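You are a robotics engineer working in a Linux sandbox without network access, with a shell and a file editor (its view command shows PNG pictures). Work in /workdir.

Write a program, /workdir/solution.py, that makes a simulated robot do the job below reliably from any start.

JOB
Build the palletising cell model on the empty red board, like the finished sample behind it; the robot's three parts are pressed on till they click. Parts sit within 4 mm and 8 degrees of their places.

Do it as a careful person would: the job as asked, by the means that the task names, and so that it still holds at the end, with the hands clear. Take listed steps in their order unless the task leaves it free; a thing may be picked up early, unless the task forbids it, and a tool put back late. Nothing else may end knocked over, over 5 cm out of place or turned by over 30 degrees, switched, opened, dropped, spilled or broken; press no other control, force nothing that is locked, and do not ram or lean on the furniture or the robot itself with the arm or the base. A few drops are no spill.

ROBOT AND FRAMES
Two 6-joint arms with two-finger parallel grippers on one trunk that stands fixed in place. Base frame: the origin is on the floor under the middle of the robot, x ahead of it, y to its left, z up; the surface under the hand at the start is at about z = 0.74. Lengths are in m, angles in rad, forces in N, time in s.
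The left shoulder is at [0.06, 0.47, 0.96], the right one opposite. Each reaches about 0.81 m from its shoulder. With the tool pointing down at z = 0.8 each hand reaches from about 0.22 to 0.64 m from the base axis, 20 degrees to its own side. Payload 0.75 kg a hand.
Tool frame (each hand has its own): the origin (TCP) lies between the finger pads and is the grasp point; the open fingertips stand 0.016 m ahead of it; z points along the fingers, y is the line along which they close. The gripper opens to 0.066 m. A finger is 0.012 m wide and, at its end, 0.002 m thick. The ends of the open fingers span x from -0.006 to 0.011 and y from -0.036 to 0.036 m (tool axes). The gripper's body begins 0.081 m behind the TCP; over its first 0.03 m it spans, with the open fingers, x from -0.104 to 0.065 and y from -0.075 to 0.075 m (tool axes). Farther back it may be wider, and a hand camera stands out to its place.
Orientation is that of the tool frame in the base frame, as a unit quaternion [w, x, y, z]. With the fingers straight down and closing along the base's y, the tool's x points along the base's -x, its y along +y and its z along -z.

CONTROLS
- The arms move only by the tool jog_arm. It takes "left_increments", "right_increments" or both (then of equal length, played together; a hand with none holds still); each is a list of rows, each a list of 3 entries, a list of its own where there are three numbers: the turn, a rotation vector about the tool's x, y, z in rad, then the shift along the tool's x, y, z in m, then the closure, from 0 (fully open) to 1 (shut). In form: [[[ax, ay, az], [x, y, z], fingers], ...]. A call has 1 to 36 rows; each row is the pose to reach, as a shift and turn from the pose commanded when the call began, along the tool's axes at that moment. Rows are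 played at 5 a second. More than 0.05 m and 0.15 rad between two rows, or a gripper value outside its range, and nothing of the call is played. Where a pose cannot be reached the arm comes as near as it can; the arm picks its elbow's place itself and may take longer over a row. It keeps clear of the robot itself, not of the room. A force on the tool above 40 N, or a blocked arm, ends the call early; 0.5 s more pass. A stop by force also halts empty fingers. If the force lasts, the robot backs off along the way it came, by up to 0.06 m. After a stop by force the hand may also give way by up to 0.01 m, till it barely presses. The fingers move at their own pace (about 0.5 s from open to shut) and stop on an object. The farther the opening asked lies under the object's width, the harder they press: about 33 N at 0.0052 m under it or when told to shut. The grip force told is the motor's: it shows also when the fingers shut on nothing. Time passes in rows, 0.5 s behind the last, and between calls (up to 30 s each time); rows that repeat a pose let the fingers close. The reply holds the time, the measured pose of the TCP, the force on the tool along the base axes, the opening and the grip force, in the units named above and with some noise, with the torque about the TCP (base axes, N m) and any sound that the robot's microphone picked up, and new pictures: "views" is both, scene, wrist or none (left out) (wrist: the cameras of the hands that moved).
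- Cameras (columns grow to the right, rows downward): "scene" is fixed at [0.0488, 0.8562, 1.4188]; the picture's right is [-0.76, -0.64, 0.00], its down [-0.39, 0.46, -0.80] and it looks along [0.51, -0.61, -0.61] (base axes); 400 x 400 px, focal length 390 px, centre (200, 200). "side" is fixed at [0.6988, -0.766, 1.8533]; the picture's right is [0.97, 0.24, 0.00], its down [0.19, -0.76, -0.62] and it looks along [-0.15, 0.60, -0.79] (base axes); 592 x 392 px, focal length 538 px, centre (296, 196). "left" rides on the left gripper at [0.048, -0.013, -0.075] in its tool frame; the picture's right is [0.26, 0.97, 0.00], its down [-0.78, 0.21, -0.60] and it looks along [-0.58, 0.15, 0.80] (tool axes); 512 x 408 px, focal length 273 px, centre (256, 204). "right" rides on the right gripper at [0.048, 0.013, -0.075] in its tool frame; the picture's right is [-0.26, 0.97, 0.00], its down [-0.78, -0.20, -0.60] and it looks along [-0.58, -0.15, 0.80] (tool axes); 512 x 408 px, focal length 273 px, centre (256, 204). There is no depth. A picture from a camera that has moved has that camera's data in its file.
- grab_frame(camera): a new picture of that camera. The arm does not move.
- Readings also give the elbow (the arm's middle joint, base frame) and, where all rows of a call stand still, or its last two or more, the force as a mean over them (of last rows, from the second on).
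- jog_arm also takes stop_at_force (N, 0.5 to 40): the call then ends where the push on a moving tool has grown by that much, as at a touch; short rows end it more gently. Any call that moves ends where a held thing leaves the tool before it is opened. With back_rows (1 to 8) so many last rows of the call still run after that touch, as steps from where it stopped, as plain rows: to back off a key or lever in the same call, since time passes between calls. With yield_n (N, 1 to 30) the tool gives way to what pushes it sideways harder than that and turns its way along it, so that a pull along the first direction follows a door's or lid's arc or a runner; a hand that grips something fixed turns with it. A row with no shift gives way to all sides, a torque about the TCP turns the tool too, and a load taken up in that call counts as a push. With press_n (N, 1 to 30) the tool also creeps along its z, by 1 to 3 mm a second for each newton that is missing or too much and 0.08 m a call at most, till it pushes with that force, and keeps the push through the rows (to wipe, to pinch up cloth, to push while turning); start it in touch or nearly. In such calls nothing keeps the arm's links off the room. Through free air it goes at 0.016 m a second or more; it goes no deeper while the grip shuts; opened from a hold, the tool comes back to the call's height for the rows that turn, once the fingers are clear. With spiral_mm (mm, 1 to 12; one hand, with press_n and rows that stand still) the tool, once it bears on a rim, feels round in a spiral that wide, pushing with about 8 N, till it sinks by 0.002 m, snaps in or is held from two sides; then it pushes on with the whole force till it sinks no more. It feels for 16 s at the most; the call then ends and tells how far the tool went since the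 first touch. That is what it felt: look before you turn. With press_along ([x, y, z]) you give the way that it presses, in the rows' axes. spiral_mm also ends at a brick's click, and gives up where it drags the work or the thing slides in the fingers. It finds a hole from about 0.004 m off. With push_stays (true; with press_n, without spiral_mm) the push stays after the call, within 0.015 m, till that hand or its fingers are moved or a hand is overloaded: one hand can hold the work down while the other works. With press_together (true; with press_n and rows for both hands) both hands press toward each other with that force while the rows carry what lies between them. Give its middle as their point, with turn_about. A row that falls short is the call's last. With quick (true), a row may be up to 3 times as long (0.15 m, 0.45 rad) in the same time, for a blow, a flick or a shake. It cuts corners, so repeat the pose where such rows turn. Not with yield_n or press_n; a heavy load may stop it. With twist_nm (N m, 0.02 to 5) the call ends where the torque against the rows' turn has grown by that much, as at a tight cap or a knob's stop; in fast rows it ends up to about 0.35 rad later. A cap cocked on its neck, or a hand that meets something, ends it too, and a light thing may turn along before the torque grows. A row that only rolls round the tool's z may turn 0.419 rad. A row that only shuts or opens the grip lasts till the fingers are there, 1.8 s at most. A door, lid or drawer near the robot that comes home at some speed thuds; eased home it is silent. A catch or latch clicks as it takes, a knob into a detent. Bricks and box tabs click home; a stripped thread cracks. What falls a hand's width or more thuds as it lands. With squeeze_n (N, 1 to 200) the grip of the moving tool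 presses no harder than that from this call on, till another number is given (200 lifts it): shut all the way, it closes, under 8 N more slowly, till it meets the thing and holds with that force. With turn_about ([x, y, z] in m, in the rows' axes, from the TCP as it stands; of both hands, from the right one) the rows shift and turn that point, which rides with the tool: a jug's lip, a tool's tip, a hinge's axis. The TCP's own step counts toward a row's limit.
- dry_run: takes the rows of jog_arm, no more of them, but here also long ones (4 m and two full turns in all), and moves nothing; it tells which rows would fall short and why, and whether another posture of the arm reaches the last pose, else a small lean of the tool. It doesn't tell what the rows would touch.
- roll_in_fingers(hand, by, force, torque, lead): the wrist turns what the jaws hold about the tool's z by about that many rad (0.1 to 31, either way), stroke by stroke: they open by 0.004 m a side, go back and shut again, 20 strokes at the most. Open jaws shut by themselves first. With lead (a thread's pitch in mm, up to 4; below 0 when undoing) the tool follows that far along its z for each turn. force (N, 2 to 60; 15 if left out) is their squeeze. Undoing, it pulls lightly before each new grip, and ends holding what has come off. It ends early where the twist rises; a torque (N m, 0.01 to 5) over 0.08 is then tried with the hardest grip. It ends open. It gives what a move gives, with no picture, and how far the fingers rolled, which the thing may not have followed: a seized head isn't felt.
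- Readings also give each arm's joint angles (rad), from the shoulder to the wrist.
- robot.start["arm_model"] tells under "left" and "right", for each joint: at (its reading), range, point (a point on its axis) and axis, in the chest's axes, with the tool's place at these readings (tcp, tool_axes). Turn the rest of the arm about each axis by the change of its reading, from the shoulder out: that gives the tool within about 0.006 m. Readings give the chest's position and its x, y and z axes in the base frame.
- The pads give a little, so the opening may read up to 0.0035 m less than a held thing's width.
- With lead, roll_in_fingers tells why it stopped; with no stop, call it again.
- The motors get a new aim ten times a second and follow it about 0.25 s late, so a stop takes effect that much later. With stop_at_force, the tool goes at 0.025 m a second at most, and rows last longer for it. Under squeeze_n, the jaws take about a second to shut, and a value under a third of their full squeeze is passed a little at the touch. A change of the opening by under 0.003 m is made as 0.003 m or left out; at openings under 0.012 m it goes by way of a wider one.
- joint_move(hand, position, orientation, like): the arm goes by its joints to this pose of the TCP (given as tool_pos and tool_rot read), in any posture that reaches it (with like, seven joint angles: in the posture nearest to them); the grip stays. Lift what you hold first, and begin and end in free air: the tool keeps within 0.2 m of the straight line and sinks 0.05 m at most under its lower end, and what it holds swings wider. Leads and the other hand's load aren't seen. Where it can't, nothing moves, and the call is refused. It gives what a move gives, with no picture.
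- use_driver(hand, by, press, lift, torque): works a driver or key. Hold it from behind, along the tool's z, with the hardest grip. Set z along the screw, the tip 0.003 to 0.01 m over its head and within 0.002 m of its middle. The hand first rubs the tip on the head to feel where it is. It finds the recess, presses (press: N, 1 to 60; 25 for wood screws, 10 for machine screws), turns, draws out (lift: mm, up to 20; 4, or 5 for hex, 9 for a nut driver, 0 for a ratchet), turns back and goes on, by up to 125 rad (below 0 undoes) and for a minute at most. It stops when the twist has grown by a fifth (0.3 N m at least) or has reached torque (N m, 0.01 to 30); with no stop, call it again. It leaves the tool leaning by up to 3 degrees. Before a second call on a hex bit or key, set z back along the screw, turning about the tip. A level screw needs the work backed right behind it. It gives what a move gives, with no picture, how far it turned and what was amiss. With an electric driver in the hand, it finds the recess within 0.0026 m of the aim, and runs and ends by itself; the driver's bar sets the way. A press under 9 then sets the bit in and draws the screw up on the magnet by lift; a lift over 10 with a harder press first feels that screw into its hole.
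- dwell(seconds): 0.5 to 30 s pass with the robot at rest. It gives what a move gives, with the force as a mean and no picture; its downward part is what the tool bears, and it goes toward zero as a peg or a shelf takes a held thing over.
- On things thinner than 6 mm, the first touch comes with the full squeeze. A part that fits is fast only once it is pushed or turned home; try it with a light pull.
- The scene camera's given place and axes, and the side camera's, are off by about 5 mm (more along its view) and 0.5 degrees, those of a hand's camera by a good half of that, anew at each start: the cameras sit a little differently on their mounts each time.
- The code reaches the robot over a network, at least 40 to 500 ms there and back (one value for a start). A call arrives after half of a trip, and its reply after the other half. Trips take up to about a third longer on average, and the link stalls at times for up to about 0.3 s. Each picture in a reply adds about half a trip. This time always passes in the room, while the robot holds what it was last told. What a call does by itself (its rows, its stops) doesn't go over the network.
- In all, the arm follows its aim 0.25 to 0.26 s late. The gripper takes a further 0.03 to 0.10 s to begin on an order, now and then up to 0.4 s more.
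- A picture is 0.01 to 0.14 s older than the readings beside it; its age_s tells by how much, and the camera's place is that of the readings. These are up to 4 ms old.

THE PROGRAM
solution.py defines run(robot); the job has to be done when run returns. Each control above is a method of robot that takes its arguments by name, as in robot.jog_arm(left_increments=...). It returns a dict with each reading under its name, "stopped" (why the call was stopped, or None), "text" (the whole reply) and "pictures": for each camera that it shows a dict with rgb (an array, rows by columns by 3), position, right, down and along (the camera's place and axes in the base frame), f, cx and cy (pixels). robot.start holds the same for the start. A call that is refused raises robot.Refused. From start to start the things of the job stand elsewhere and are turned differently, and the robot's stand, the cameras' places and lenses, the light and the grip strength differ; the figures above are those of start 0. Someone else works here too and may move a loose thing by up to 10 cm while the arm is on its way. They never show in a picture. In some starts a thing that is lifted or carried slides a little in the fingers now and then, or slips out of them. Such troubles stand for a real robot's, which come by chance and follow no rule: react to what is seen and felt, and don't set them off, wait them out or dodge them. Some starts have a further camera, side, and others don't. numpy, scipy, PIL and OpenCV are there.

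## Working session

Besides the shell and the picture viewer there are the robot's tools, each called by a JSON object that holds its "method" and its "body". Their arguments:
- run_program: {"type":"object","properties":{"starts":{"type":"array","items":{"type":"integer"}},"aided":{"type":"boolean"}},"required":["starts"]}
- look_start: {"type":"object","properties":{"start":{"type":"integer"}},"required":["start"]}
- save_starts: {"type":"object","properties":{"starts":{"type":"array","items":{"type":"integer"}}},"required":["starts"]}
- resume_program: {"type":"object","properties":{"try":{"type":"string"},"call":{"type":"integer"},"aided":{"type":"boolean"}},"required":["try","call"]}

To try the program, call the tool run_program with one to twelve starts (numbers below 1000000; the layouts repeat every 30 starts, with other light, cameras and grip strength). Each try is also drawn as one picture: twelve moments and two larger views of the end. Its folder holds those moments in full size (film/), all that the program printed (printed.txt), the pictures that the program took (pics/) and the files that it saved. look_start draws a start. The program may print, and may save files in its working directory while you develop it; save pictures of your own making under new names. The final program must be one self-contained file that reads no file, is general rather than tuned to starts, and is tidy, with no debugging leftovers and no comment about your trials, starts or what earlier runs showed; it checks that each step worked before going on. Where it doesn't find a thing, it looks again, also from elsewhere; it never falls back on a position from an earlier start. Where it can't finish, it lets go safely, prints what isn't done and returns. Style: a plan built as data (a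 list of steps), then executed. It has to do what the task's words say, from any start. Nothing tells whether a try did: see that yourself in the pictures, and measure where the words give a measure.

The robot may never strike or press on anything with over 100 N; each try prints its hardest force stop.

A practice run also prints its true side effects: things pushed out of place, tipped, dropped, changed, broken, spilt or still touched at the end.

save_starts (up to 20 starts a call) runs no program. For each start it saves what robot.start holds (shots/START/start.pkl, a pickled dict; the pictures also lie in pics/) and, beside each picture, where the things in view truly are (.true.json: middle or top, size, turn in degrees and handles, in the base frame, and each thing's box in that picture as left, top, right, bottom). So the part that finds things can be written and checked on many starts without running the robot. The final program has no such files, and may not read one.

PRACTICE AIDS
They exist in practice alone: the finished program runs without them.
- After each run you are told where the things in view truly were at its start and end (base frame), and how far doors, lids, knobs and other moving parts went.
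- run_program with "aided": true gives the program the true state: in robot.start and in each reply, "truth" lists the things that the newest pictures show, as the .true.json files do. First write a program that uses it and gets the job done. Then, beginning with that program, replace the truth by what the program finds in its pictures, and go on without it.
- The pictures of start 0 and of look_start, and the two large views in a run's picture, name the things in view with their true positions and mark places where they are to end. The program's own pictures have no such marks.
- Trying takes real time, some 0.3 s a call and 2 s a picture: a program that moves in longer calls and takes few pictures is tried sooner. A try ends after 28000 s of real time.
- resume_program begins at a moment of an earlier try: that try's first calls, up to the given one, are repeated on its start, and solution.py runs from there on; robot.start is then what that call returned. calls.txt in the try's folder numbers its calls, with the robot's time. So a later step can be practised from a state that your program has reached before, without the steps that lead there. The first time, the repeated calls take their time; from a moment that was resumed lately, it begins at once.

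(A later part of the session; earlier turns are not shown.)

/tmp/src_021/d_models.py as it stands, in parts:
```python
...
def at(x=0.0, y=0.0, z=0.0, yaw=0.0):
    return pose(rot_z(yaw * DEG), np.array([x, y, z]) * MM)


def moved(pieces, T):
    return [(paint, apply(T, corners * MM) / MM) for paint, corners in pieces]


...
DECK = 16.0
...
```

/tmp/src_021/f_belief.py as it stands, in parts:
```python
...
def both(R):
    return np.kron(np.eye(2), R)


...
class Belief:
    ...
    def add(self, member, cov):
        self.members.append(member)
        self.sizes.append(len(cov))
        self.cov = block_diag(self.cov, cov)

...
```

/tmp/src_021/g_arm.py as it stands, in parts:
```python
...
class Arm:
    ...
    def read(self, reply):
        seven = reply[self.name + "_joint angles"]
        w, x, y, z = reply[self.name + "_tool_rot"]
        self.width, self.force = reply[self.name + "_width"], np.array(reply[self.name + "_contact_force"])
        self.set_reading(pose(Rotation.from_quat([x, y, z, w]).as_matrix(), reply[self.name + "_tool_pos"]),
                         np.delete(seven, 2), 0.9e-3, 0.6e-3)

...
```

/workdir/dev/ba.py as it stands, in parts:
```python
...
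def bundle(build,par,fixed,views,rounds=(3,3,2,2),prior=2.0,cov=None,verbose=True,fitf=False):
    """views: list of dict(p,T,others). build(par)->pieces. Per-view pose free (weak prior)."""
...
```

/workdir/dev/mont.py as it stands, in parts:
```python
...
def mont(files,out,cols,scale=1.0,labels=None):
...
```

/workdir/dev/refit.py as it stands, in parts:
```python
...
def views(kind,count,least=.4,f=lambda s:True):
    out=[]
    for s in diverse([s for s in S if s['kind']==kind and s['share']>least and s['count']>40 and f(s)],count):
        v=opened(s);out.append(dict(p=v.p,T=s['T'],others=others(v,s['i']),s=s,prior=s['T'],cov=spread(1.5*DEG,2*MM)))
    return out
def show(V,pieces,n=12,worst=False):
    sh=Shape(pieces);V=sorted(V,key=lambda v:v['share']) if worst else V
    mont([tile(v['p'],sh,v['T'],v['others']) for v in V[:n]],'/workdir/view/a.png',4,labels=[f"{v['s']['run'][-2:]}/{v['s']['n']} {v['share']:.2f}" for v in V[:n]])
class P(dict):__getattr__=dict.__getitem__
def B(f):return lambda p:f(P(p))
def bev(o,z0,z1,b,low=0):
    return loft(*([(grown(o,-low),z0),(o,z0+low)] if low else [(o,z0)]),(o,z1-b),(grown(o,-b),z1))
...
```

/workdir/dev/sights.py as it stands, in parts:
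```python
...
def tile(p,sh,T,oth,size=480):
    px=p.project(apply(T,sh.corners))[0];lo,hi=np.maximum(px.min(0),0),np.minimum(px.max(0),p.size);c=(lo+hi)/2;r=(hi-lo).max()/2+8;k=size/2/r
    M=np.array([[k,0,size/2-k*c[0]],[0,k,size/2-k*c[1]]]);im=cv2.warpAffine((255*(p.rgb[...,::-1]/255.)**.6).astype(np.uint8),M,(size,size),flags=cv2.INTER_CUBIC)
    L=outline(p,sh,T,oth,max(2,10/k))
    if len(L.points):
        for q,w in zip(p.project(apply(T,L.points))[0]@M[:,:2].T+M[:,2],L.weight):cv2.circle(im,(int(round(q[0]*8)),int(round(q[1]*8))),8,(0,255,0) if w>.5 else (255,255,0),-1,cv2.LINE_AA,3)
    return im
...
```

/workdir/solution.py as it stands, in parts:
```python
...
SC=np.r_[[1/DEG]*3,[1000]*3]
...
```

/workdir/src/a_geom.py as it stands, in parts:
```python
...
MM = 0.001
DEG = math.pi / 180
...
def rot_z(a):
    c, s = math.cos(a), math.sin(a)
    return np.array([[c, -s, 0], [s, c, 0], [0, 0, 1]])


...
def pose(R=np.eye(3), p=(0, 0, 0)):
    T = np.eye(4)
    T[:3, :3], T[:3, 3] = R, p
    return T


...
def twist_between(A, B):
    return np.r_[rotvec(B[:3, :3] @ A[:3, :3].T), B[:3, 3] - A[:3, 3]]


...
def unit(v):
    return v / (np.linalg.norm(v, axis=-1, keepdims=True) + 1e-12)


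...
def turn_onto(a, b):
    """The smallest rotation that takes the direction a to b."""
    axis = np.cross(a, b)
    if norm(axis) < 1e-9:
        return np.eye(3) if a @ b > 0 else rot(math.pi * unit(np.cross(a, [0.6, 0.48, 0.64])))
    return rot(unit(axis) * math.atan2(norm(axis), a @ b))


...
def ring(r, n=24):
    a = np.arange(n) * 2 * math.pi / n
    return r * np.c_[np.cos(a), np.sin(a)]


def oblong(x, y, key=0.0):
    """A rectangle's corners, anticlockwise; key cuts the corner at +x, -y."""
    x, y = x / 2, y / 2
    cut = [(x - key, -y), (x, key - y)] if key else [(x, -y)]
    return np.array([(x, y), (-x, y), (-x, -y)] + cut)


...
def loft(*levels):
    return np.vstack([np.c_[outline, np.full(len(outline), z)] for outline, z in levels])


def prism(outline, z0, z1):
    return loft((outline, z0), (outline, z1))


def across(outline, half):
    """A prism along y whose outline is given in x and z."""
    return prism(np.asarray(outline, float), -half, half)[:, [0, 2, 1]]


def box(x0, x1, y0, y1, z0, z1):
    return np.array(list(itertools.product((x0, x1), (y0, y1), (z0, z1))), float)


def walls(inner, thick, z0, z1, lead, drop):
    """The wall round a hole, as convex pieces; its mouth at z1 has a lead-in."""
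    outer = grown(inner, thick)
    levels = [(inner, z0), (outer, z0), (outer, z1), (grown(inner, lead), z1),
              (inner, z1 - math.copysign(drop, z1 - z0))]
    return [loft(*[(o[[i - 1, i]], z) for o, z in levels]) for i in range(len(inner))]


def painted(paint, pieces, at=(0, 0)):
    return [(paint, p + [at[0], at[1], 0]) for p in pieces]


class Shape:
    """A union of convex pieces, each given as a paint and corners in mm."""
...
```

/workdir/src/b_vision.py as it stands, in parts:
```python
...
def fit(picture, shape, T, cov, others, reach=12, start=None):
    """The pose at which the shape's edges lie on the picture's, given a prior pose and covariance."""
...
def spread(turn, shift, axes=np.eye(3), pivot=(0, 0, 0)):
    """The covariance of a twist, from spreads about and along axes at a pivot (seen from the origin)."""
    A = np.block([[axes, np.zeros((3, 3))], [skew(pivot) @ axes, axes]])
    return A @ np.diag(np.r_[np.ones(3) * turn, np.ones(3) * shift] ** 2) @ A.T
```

View /workdir/view/a.png

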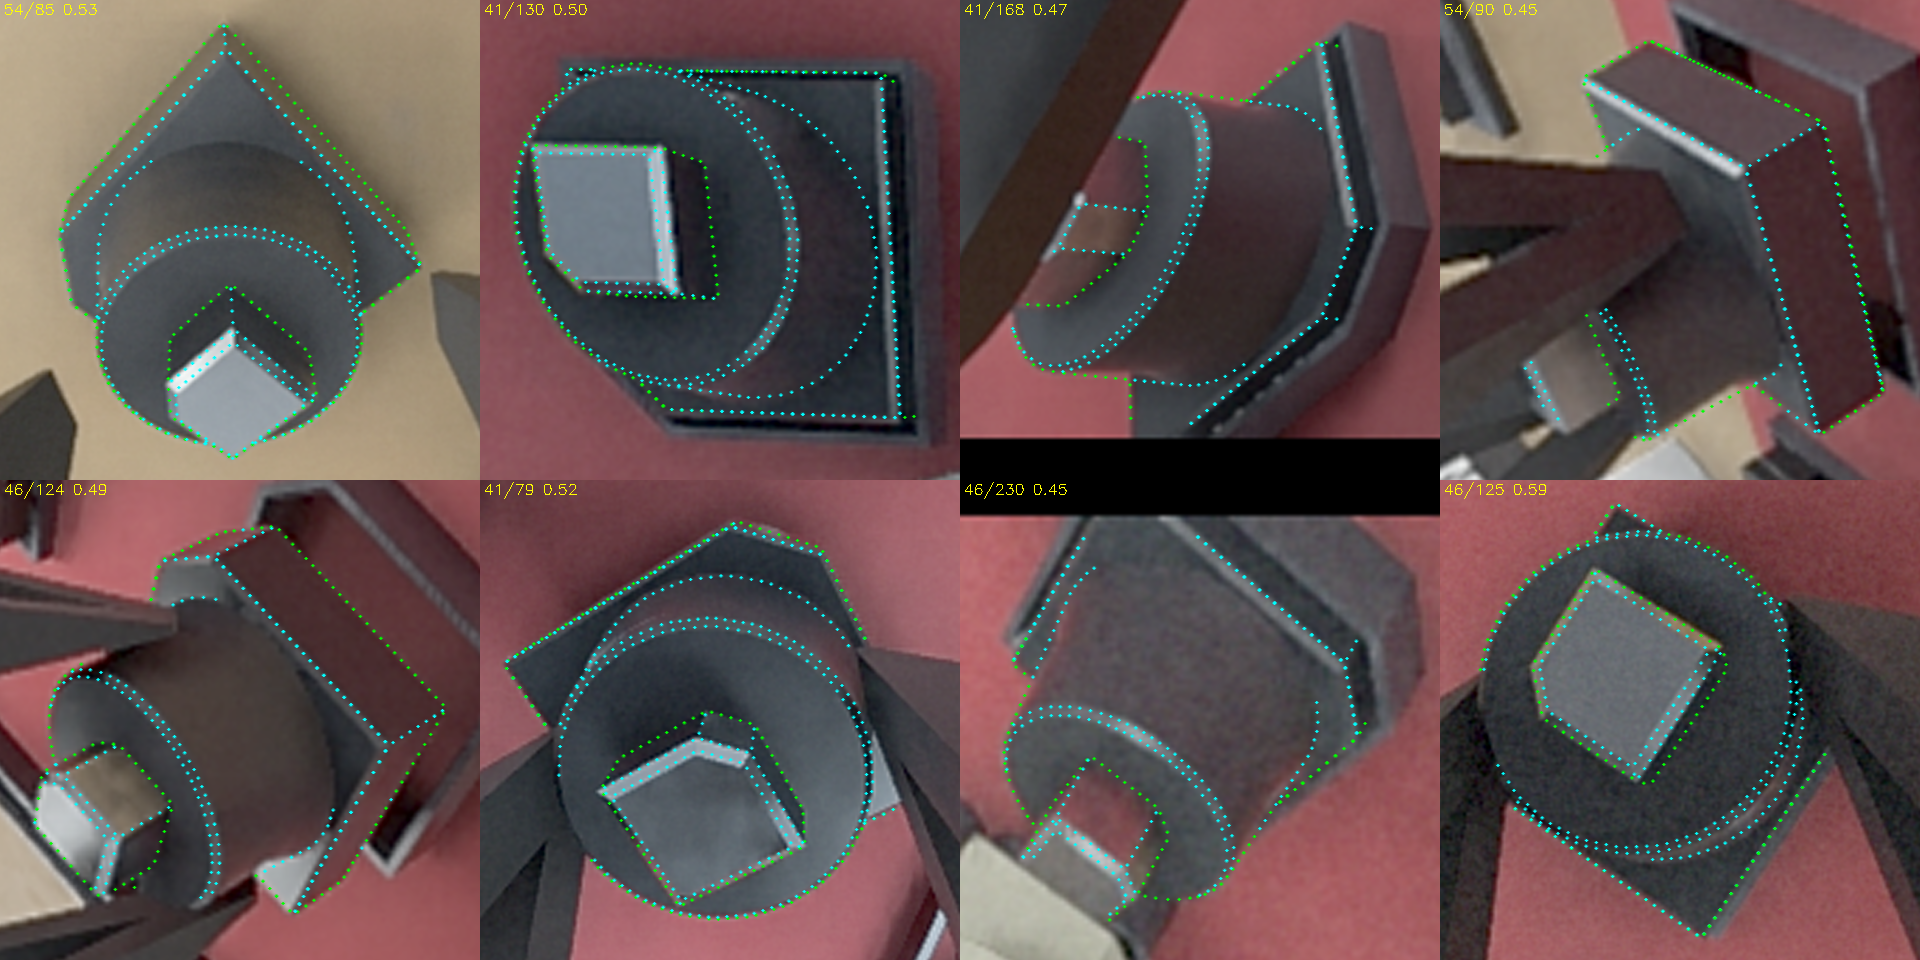

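```bash
cd /workdir; export OMP_NUM_THREADS=1 OPENBLAS_NUM_THREADS=1
cat > /tmp/f1.py <<'E'
exec(open('/workdir/dev/refit.py').read())
def ba(p):return painted("black", [bev(oblong(46, 46, p.k), 0, p.h,p.b,p.l), loft((ring(p.r0), p.h), (ring(p.r1), p.z-p.c),(ring(p.r1-p.c), p.z))])+ painted("steel", [bev(oblong(p.s,p.s,p.sk), p.z, 47,p.e)])
V=views('base',40,.4,lambda s:not(s['run'][-2:]=='54' and s['n'] in(89,91)))
for v in V:v['prior']=v['T']=v['T']@at(z=-.5)
par=bundle(B(ba),dict(k=9,h=13.8,b=.8,l=1.2,r0=20.9,r1=19,z=36,c=.8,s=16,sk=4,e=.9),['b'],V,rounds=(3,2,2,2,2))
def up(p):return (painted("cream", walls(oblong(p.hw, p.hw, p.hk), p.ht, p.z1, 0, p.ld, p.dr) + [
        prism(ring(p.r), p.z1, p.z2), loft((oblong(p.a0, p.w0)+[p.x0,0], p.z2), (oblong(p.a1, p.w1)+[p.x1,0], p.z3)),
        loft((oblong(p.a2, p.w2)+[p.x2,0], p.z3), (oblong(p.a3, p.w3) + [p.x3, 0], p.z4))])
    + painted("black", [across(ring(p.dr_, 20) + [p.dx, p.dz], p.dw)])
    + painted("steel", [bev(oblong(p.s,p.s,p.sk), p.z4, 113,p.e)], (p.px, 0)))
V=views('upper arm',30,.3)
par=bundle(B(up),dict(hw=17,hk=4.3,ht=7,z1=12.2,ld=1,dr=2.9,r=19.1,z2=24.4,a0=28.5,w0=26.4,x0=0,a1=24,w1=26.4,x1=0,z3=51,a2=23,w2=19.6,x2=0,a3=23,w3=19.6,x3=-9.7,z4=101.8,dr_=11,dx=0,dz=40.2,dw=16.6,s=14.2,sk=4,e=.9,px=-9.7),['dr'],V,rounds=(4,3,3,2,2,2))
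show(V,up(P(par)),12)
E
cat > /tmp/f2.py <<'E'
exec(open('/workdir/dev/refit.py').read())
def wh(p):return painted("cheese", [loft(*[(ring(r,32), z) for r, z in ((p.r0, 0), (p.r1, p.z1), (p.r2, 7), (p.r3, 12), (p.r2, 17), (p.r1, 24-p.z1), (p.r0, 24))])])
V=views('wheel',60,.3,lambda s:not s['held'] and s['T'][2,3]<.745)
for v in V:v['prior']=v['T']=pose(p=[*v['T'][:2,3],.74]);v['cov']=spread(.4*DEG,[3*MM,3*MM,.7*MM])
par=bundle(B(wh),dict(r0=17.7,r1=19.2,z1=3,r2=20.1,r3=20.5),['z1'],V,rounds=(4,3,2,2,2))
for v in V[:24]:
    m=fit(v['p'],Shape(wh(P(par))),v['T'],spread(5*DEG,5*MM),v['others'],3);R=both(turn_onto(unit(v['s']['eye']*[1,1,0]@v['s']['T'][:3,:3].T),X));print(np.round(math.degrees(math.asin(unit(v['s']['eye'])[2]))),round(m.share,2),R@twist_between(v['T'],m.pose)*SC)
sh=Shape(wh(P(par)));mont([tile(v['p'],sh,v['T'],v['others']) for v in V[:8]],'/workdir/view/b.png',4)
E
python /tmp/f1.py > /tmp/o1 & python /tmp/f2.py > /tmp/o2; wait; cat /tmp/o1 /tmp/o2
```

```text
rms 0.661 share 0.488 
rms 0.505 share 0.49 
rms 0.476 share 0.495 
rms 0.468 share 0.497 
rms 0.466 share 0.497 
k=8.95, h=13.54, l=0.42(±0.2), r0=20.94, r1=18.92, z=35.91, c=0.92, s=15.83, sk=3.95, e=1.16
rms 0.792 share 0.548 
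rms 0.562 share 0.583 
rms 0.536 share 0.591 
rms 0.438 share 0.593 
rms 0.434 share 0.594 
rms 0.431 share 0.594 
hw=16.78(±0.5), hk=4.36(±0.2), ht=7.06(±0.2), z1=12.26, ld=1.02(±0.3), r=19.07, z2=24.16, a0=29.48, w0=25.62(±0.2), x0=-0.04, a1=25.21, w1=25.02, x1=-0.15, z3=50.64, a2=23.75, w2=19.12, x2=-0.14, a3=22.73, w3=19.81, x3=-10.00, z4=101.69, dr_=10.88, dx=-0.13, dz=39.99, dw=17.68, s=14.48, sk=3.88, e=0.71, px=-9.89(±0.2)
rms 0.566 share 0.584 
rms 0.461 share 0.606 
rms 0.369 share 0.624 
rms 0.341 share 0.63 
rms 0.337 share 0.631 
r0=17.27, r1=18.72, r2=20.25, r3=20.48
84.0 0.58 [-0.05  0.55 -0.3  -0.15 -0.01 -0.03]
50.0 0.66 [-0.02 -0.14 -0.26  0.5   0.05  0.58]
72.0 0.74 [ 0.48 -0.26 -0.58  0.05  0.12 -0.09]
71.0 0.68 [ 0.4  -0.    0.8   0.05  0.13  0.14]
83.0 0.49 [ 0.38  1.03  0.23 -0.29  0.09 -0.06]
80.0 0.53 [ 0.28  0.9  -0.61 -0.24  0.08  0.  ]
72.0 0.6 [ 0.91 -0.31 -0.3   0.05  0.28  0.02]
77.0 0.64 [ 0.55 -0.52  1.03  0.14  0.15  0.04]
57.0 0.72 [-0.18 -0.1  -0.25  1.32 -0.56  2.23]
84.0 0.61 [-0.64  1.03 -0.59 -0.29 -0.15 -0.05]
58.0 0.69 [ 0.02 -0.65 -1.03  0.84  0.24  1.07]
73.0 0.62 [ 0.67  0.36 -0.13  0.05 -0.17  0.23]
82.0 0.5 [ 0.12 -1.95 -0.12  0.48  0.05  0.06]
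82.0 0.55 [-0.01  1.12  1.01 -0.31 -0.   -0.08]
77.0 0.67 [ 0.96 -0.34  0.51  0.03  0.18  0.26]
83.0 0.69 [ 0.7   0.37  0.02 -0.09  0.19  0.08]
73.0 0.66 [0.39 0.   1.07 0.07 0.12 0.1 ]
81.0 0.5 [-0.68  1.22 -0.19 -0.33 -0.17 -0.04]
78.0 0.68 [ 0.46  0.47  0.14 -0.09  0.11  0.1 ]
66.0 0.68 [ 0.23  0.14 -0.96 -0.04  0.07  0.07]
72.0 0.62 [ 0.24 -0.01  0.4   0.04  0.09  0.12]
72.0 0.59 [ 0.38  0.04  0.09 -0.02  0.1   0.06]
78.0 0.65 [ 0.28 -0.89  0.48  0.09  0.21 -0.13]
88.0 0.7 [ 0.6  -0.3   0.05  0.08  0.17 -0.02]
```

View /workdir/view/a.png

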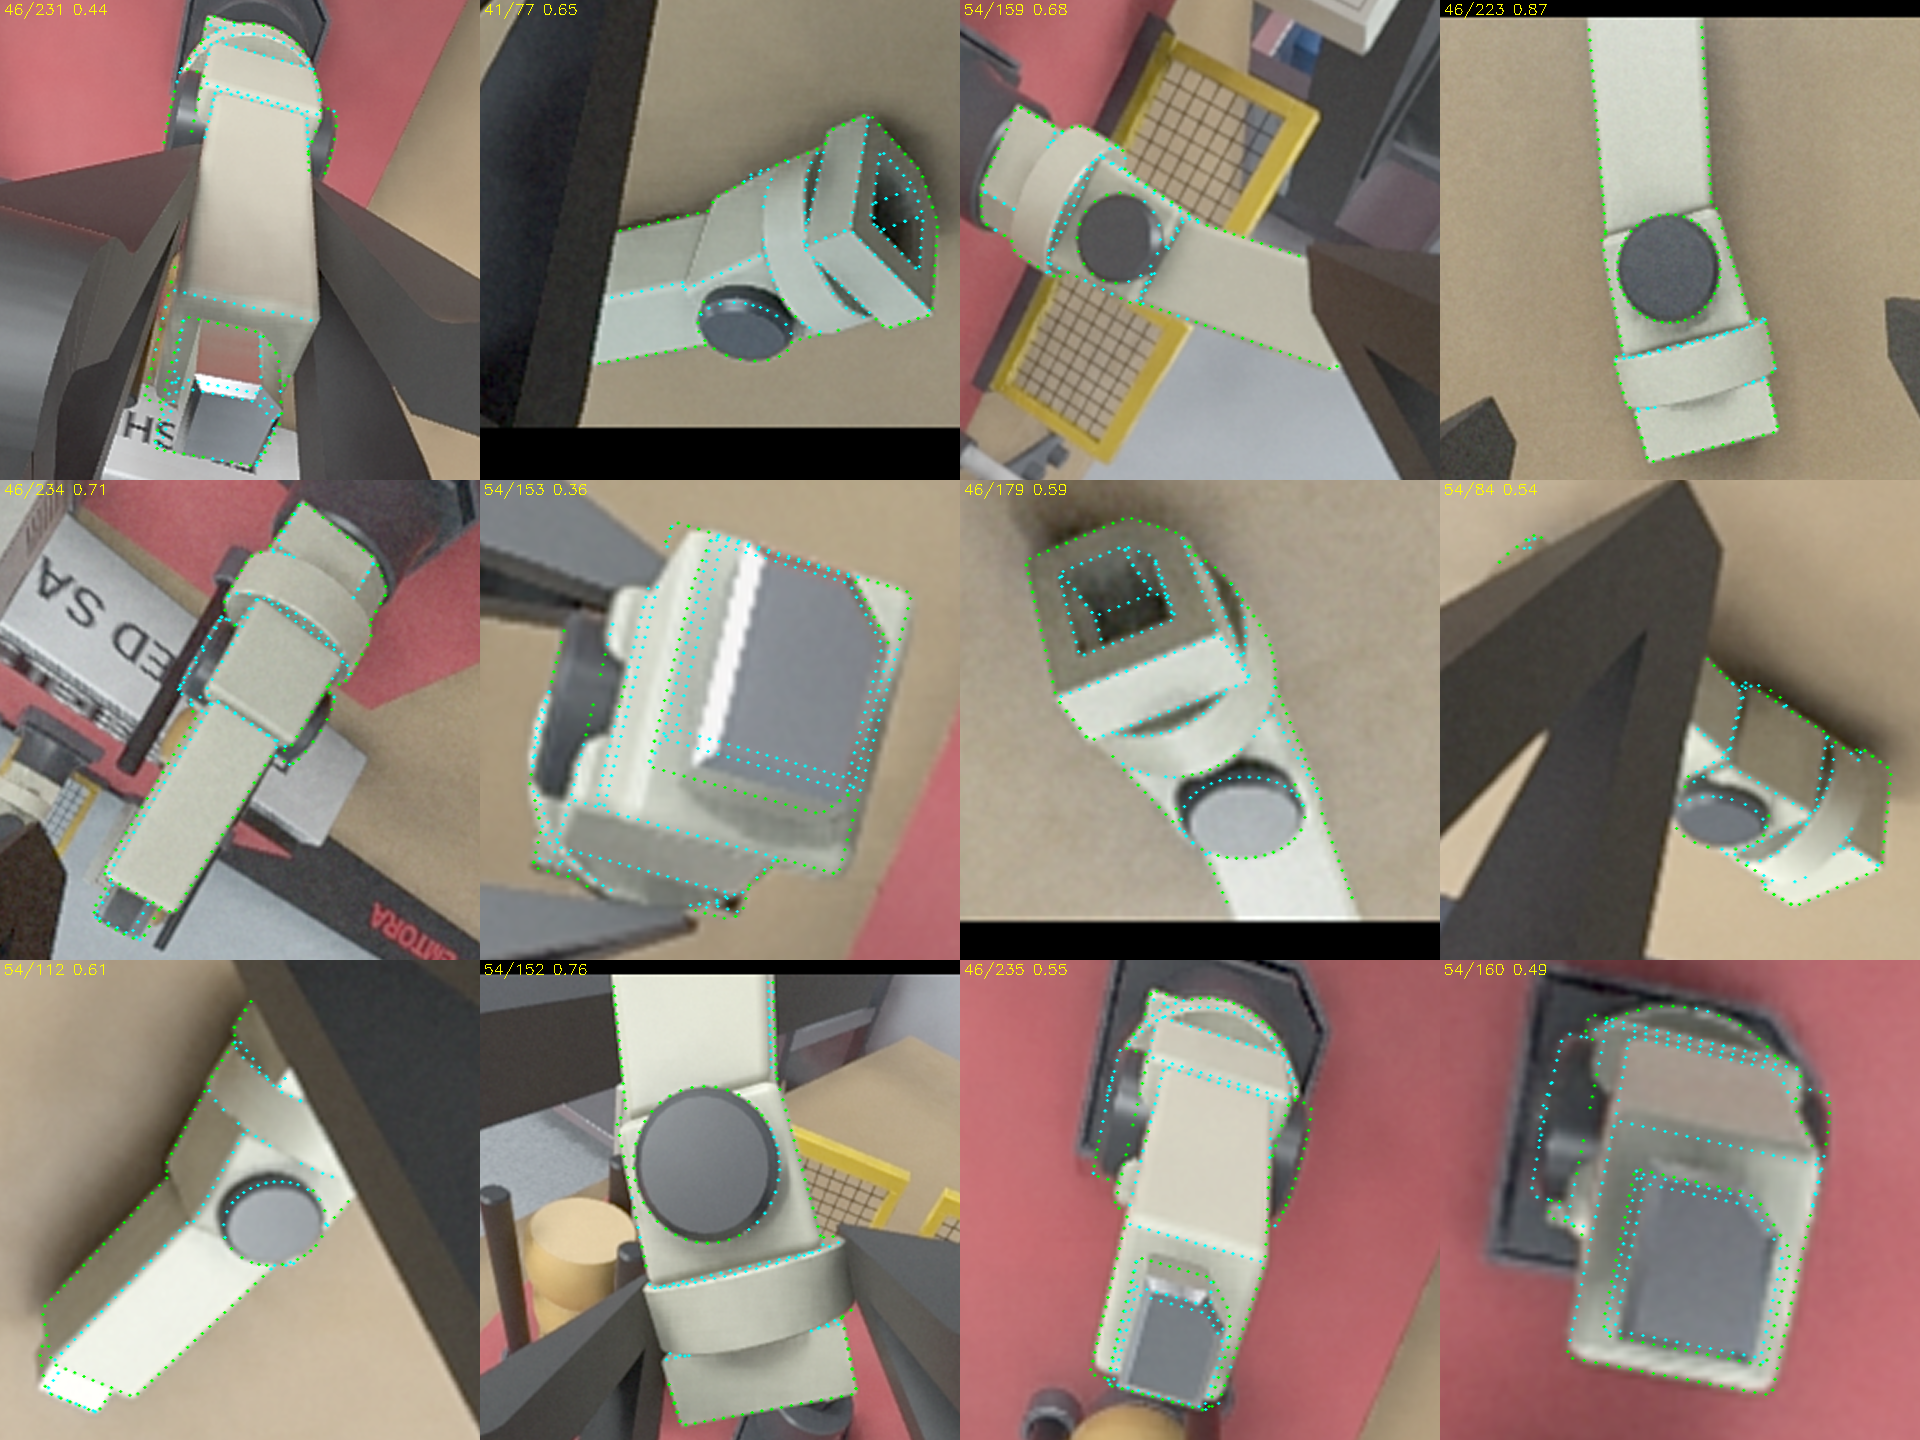

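```bash
cd /workdir; export OMP_NUM_THREADS=1 OPENBLAS_NUM_THREADS=1
cat > /tmp/f1.py <<'E'
exec(open('/workdir/dev/refit.py').read())
def hub(r,half,b,x,z):return loft((ring(r-b,20),-half),(ring(r,20),b-half),(ring(r,20),half-b),(ring(r-b,20),half))[:,[0,2,1]]+[x,0,z]
def up(p):return (painted("cream", walls(oblong(p.hx, p.hy, p.hk), p.ht, p.z1, 0, p.ld, p.dr) + [
        prism(ring(p.r), p.z1, p.z2), loft((oblong(p.a0, p.w0), p.z2), (oblong(p.a1, p.w0), p.z3)),
        loft((oblong(p.a2, p.w2), p.z3), (oblong(p.a3, p.w2) + [p.x3, 0], p.z4))])
    + painted("black", [hub(p.dr_,p.dw,p.db,0,p.dz)])
    + painted("steel", [bev(oblong(p.sx,p.sy,p.sk), p.z4, 113,p.e)], (p.x3, 0)))
V=views('upper arm',30,.2)
par=bundle(B(up),dict(hx=17,hy=17,hk=4.3,ht=7,z1=12.2,ld=1,dr=2.9,r=19.1,z2=24.2,a0=29.5,w0=25.4,a1=25.2,z3=50.7,a2=23.6,w2=19.5,a3=23,x3=-10,z4=101.8,dr_=11,dz=40,dw=17,db=.8,sx=15,sy=12,sk=3.6,e=.9),['dr'],V,rounds=(4,4,3,3,2,2,2))
sh=Shape(up(P(par)));A=[tile(v['p'],sh,v['T'],v['others']) for v in V if v['s']['n'] in(231,153,235,160,161,156,158,228)][:4]
def fo(p):return (painted("cream", walls(oblong(p.hx, p.hy, p.hk), p.ht, p.z1, 0, p.ld, 2.9) + [
        across([(p.ax, p.z1), (p.bx, p.z1), (p.cx, p.cz), (p.dx, p.dz)], p.w),
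        across([(20, p.e0), (p.X, p.e1), (p.X, p.e2), (30, p.e3)], p.w2),
        across(ring(p.wr, 16) + [p.X, p.wz], p.ww), prism(ring(5.5, 12) + [p.X, 0], 34, p.wz)])
    + painted("black", [hub(p.hr,p.hw,p.hb,0,p.hz), box(p.m0, -10, -p.mw, p.mw, p.m1, p.m2), box(p.X-p.tx, p.X+p.tx, -p.ty, p.ty, p.t0, p.t1)])
    + painted("steel", [prism(ring(p.sr, 12), p.t1, 34)], (p.X, 0))
    + [piece for y in (-p.cy, p.cy) for piece in painted("red", [loft((ring(p.c0, 12), p.cb), (ring(2, 12), p.ct))], (p.X, y))+ painted("amber", [prism(ring(1.8, 8), p.ct, p.t0)], (p.X, y))])
V=views('forearm',40,.35)
par=bundle(B(fo),dict(hx=15.9,hy=13,hk=4.3,ht=5.6,z1=12.8,ld=1.1,ax=-13.8,bx=13.4,cx=29.3,cz=47.4,dx=-13.6,dz=43.5,w=11.1,e0=31.4,e1=36.2,e2=48.2,e3=47.6,X=120,w2=7.2,wr=8.9,wz=41.6,ww=8.9,hr=9,hw=14.4,hb=.7,hz=30.3,m0=-27.6,mw=9,m1=20.6,m2=39.8,tx=4.8,ty=17.9,t0=10.8,t1=14.8,sr=4.9,cy=12.7,c0=5.2,cb=0,ct=4.6),['X'],V,rounds=(4,3,3,2,2))
sh=Shape(fo(P(par)));W=sorted(V,key=lambda v:unit(v['s']['eye'])[2])[:2]+sorted(V,key=lambda v:v['share'])[:2]
mont(A+[tile(v['p'],Shape(fo(P(par))[:5]),v['T'],v['others']) for v in W[:2]]+[tile(v['p'],sh,v['T'],v['others']) for v in W[2:]],'/workdir/view/a.png',4)
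E
cat > /tmp/f2.py <<'E'
exec(open('/workdir/dev/refit.py').read())
def bo(p):
    slot=painted("slate", walls(oblong(p.fx, p.fy), p.ft, 0, p.fh, p.fl, p.fd))
    posts=[np.add((p.mx,p.my), p.pr * rot_z(a * DEG)[:2, 0]) for a in (90, 210, 330)]
    return (painted("black", [prism(oblong(p.x, p.y), p.z0, DECK - 0.2)])+ painted("red", [prism(oblong(p.x, p.y), DECK - 0.2, DECK)])
    + moved(painted("slate", [prism(ring(p.mr), 0, p.mh)], (p.mx,p.my))
            + painted("slate", walls(ring(p.br, 12), p.bt, 0, p.bh, p.bl, 1.5), (p.bx,p.by))
            + painted("slate", walls(oblong(p.sx, p.sx, p.sk), p.st, 0, p.sh, p.sl, p.sd), (p.s0,p.s1))
            + painted("slate", walls(oblong(p.px, p.py), p.pt, 0, p.ph, p.pl, p.pd), (p.p0,p.p1))
            + painted("slate", walls(oblong(p.cx, p.cy), p.ct, 0, p.ch, p.cl, p.cd), (p.c0,p.c1))
            + [q for seat in posts for q in painted("slate", walls(ring(p.rr, 12), p.rt, 0, p.rh, p.rl, 1.5), seat)]
            + [q for x, y, yaw in [(p.f0,p.f1,0),(p.f2,p.f3,0),(p.f4,p.f5,90)] for q in moved(slot, at(x, y, 0, yaw))], at(z=DECK)))
V=views('board',60,.45,lambda s:s['count']>300)
par=bundle(B(bo),dict(x=338.8,y=218.6,z0=0,fx=78.9,fy=9.8,ft=2.9,fh=10.1,fl=1.3,fd=2.7,mx=-115,my=-45,pr=27.2,mr=18,mh=14.3,br=6.5,bt=3,bh=14,bl=.9,bx=138,by=90,sx=46.9,sk=9.3,st=2.9,sh=10.1,sl=1.3,sd=2.2,s0=-12,s1=-35,px=56.8,py=96.8,pt=3,ph=5,pl=1.4,pd=2.1,p0=98,p1=-35,cx=51,cy=33,ct=2.85,ch=10.2,cl=1.2,cd=2,c0=-128,c1=72,rr=5.5,rt=3,rh=14.1,rl=.9,f0=-40,f1=92,f2=58,f3=92,f4=154,f5=22),['s0','s1','f4','f5'],V,rounds=(2,2))
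def rr(p):return painted("slate", [prism(oblong(p.x, p.y), 0, p.z)]) + [q for x,r in ((-1.5*p.s,p.r),(-.5*p.s,p.r),(.5*p.s,p.r),(1.5*p.s,p.R)) for q in moved(painted("slate", walls(ring(r, 12), p.t, 0, p.h, p.l, 1.5)), at(x,0,p.z))]
V=views('rod rack',24,.35)
par=bundle(B(rr),dict(x=189,y=43,z=8,s=48,r=5.9,R=7,t=3,h=14,l=1),['s'],V,rounds=(3,3,2,2))
E
python /tmp/f1.py > /tmp/o1 & python /tmp/f2.py > /tmp/o2; wait; cat /tmp/o1 /tmp/o2
```

```text
rms 0.753 share 0.547 
rms 0.681 share 0.575 
rms 0.551 share 0.585 
rms 0.537 share 0.591 
rms 0.441 share 0.595 
rms 0.433 share 0.596 
rms 0.429 share 0.597 
hx=16.84(±0.4), hy=16.88(±0.5), hk=4.20(±0.2), ht=6.97(±0.2), z1=12.25, ld=0.98(±0.3), r=19.04, z2=24.10, a0=29.41, w0=25.29, a1=25.51, z3=49.47, a2=23.77, w2=19.26, a3=22.88, x3=-9.54, z4=101.72, dr_=10.87, dz=39.92, dw=17.74, db=0.08, sx=15.78, sy=11.96, sk=3.96, e=1.03
rms 0.606 share 0.615 
rms 0.491 share 0.639 
rms 0.486 share 0.642 
rms 0.41 share 0.643 
rms 0.403 share 0.644 
hx=17.38(±0.4), hy=13.85(±0.4), hk=4.27, ht=4.67(±0.2), z1=12.67, ld=0.63(±0.2), ax=-13.46, bx=13.36, cx=28.90, cz=47.71, dx=-13.57, dz=43.79, w=11.12, e0=31.48, e1=36.67, e2=48.81, e3=47.77, w2=7.67, wr=8.97, wz=42.07, ww=9.15, hr=9.06, hw=14.81, hb=1.12, hz=30.07, m0=-27.65, mw=8.84, m1=20.47, m2=39.83, tx=4.90, ty=18.06, t0=11.31, t1=15.17, sr=4.78, cy=12.57, c0=5.15, cb=0.10, ct=4.50
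rms 0.393 share 0.682 
rms 0.375 share 0.689 
x=338.78, y=218.89, z0=0.12, fx=78.96, fy=9.87, ft=2.86, fh=10.26, fl=1.29, fd=2.28, mx=-115.04, my=-45.14, pr=27.26, mr=17.82, mh=14.77, br=6.45, bt=3.03, bh=14.08, bl=0.97, bx=137.91, by=89.88, sx=47.30, sk=9.38, st=2.67, sh=10.46, sl=1.10, sd=2.54, px=57.02, py=96.95, pt=2.84, ph=5.32, pl=1.22, pd=2.86(±0.2), p0=97.99, p1=-35.13, cx=51.50, cy=33.23, ct=2.67, ch=10.48, cl=1.11, cd=2.08, c0=-128.14, c1=71.82, rr=5.82, rt=2.67, rh=14.29, rl=0.75, f0=-40.07, f1=91.79, f2=57.91, f3=91.84
rms 0.614 share 0.531 
rms 0.613 share 0.533 
rms 0.495 share 0.541 
rms 0.489 share 0.547 
x=188.44, y=43.71, z=7.27, r=6.84, R=7.37, t=2.46, h=14.23, l=0.24
```

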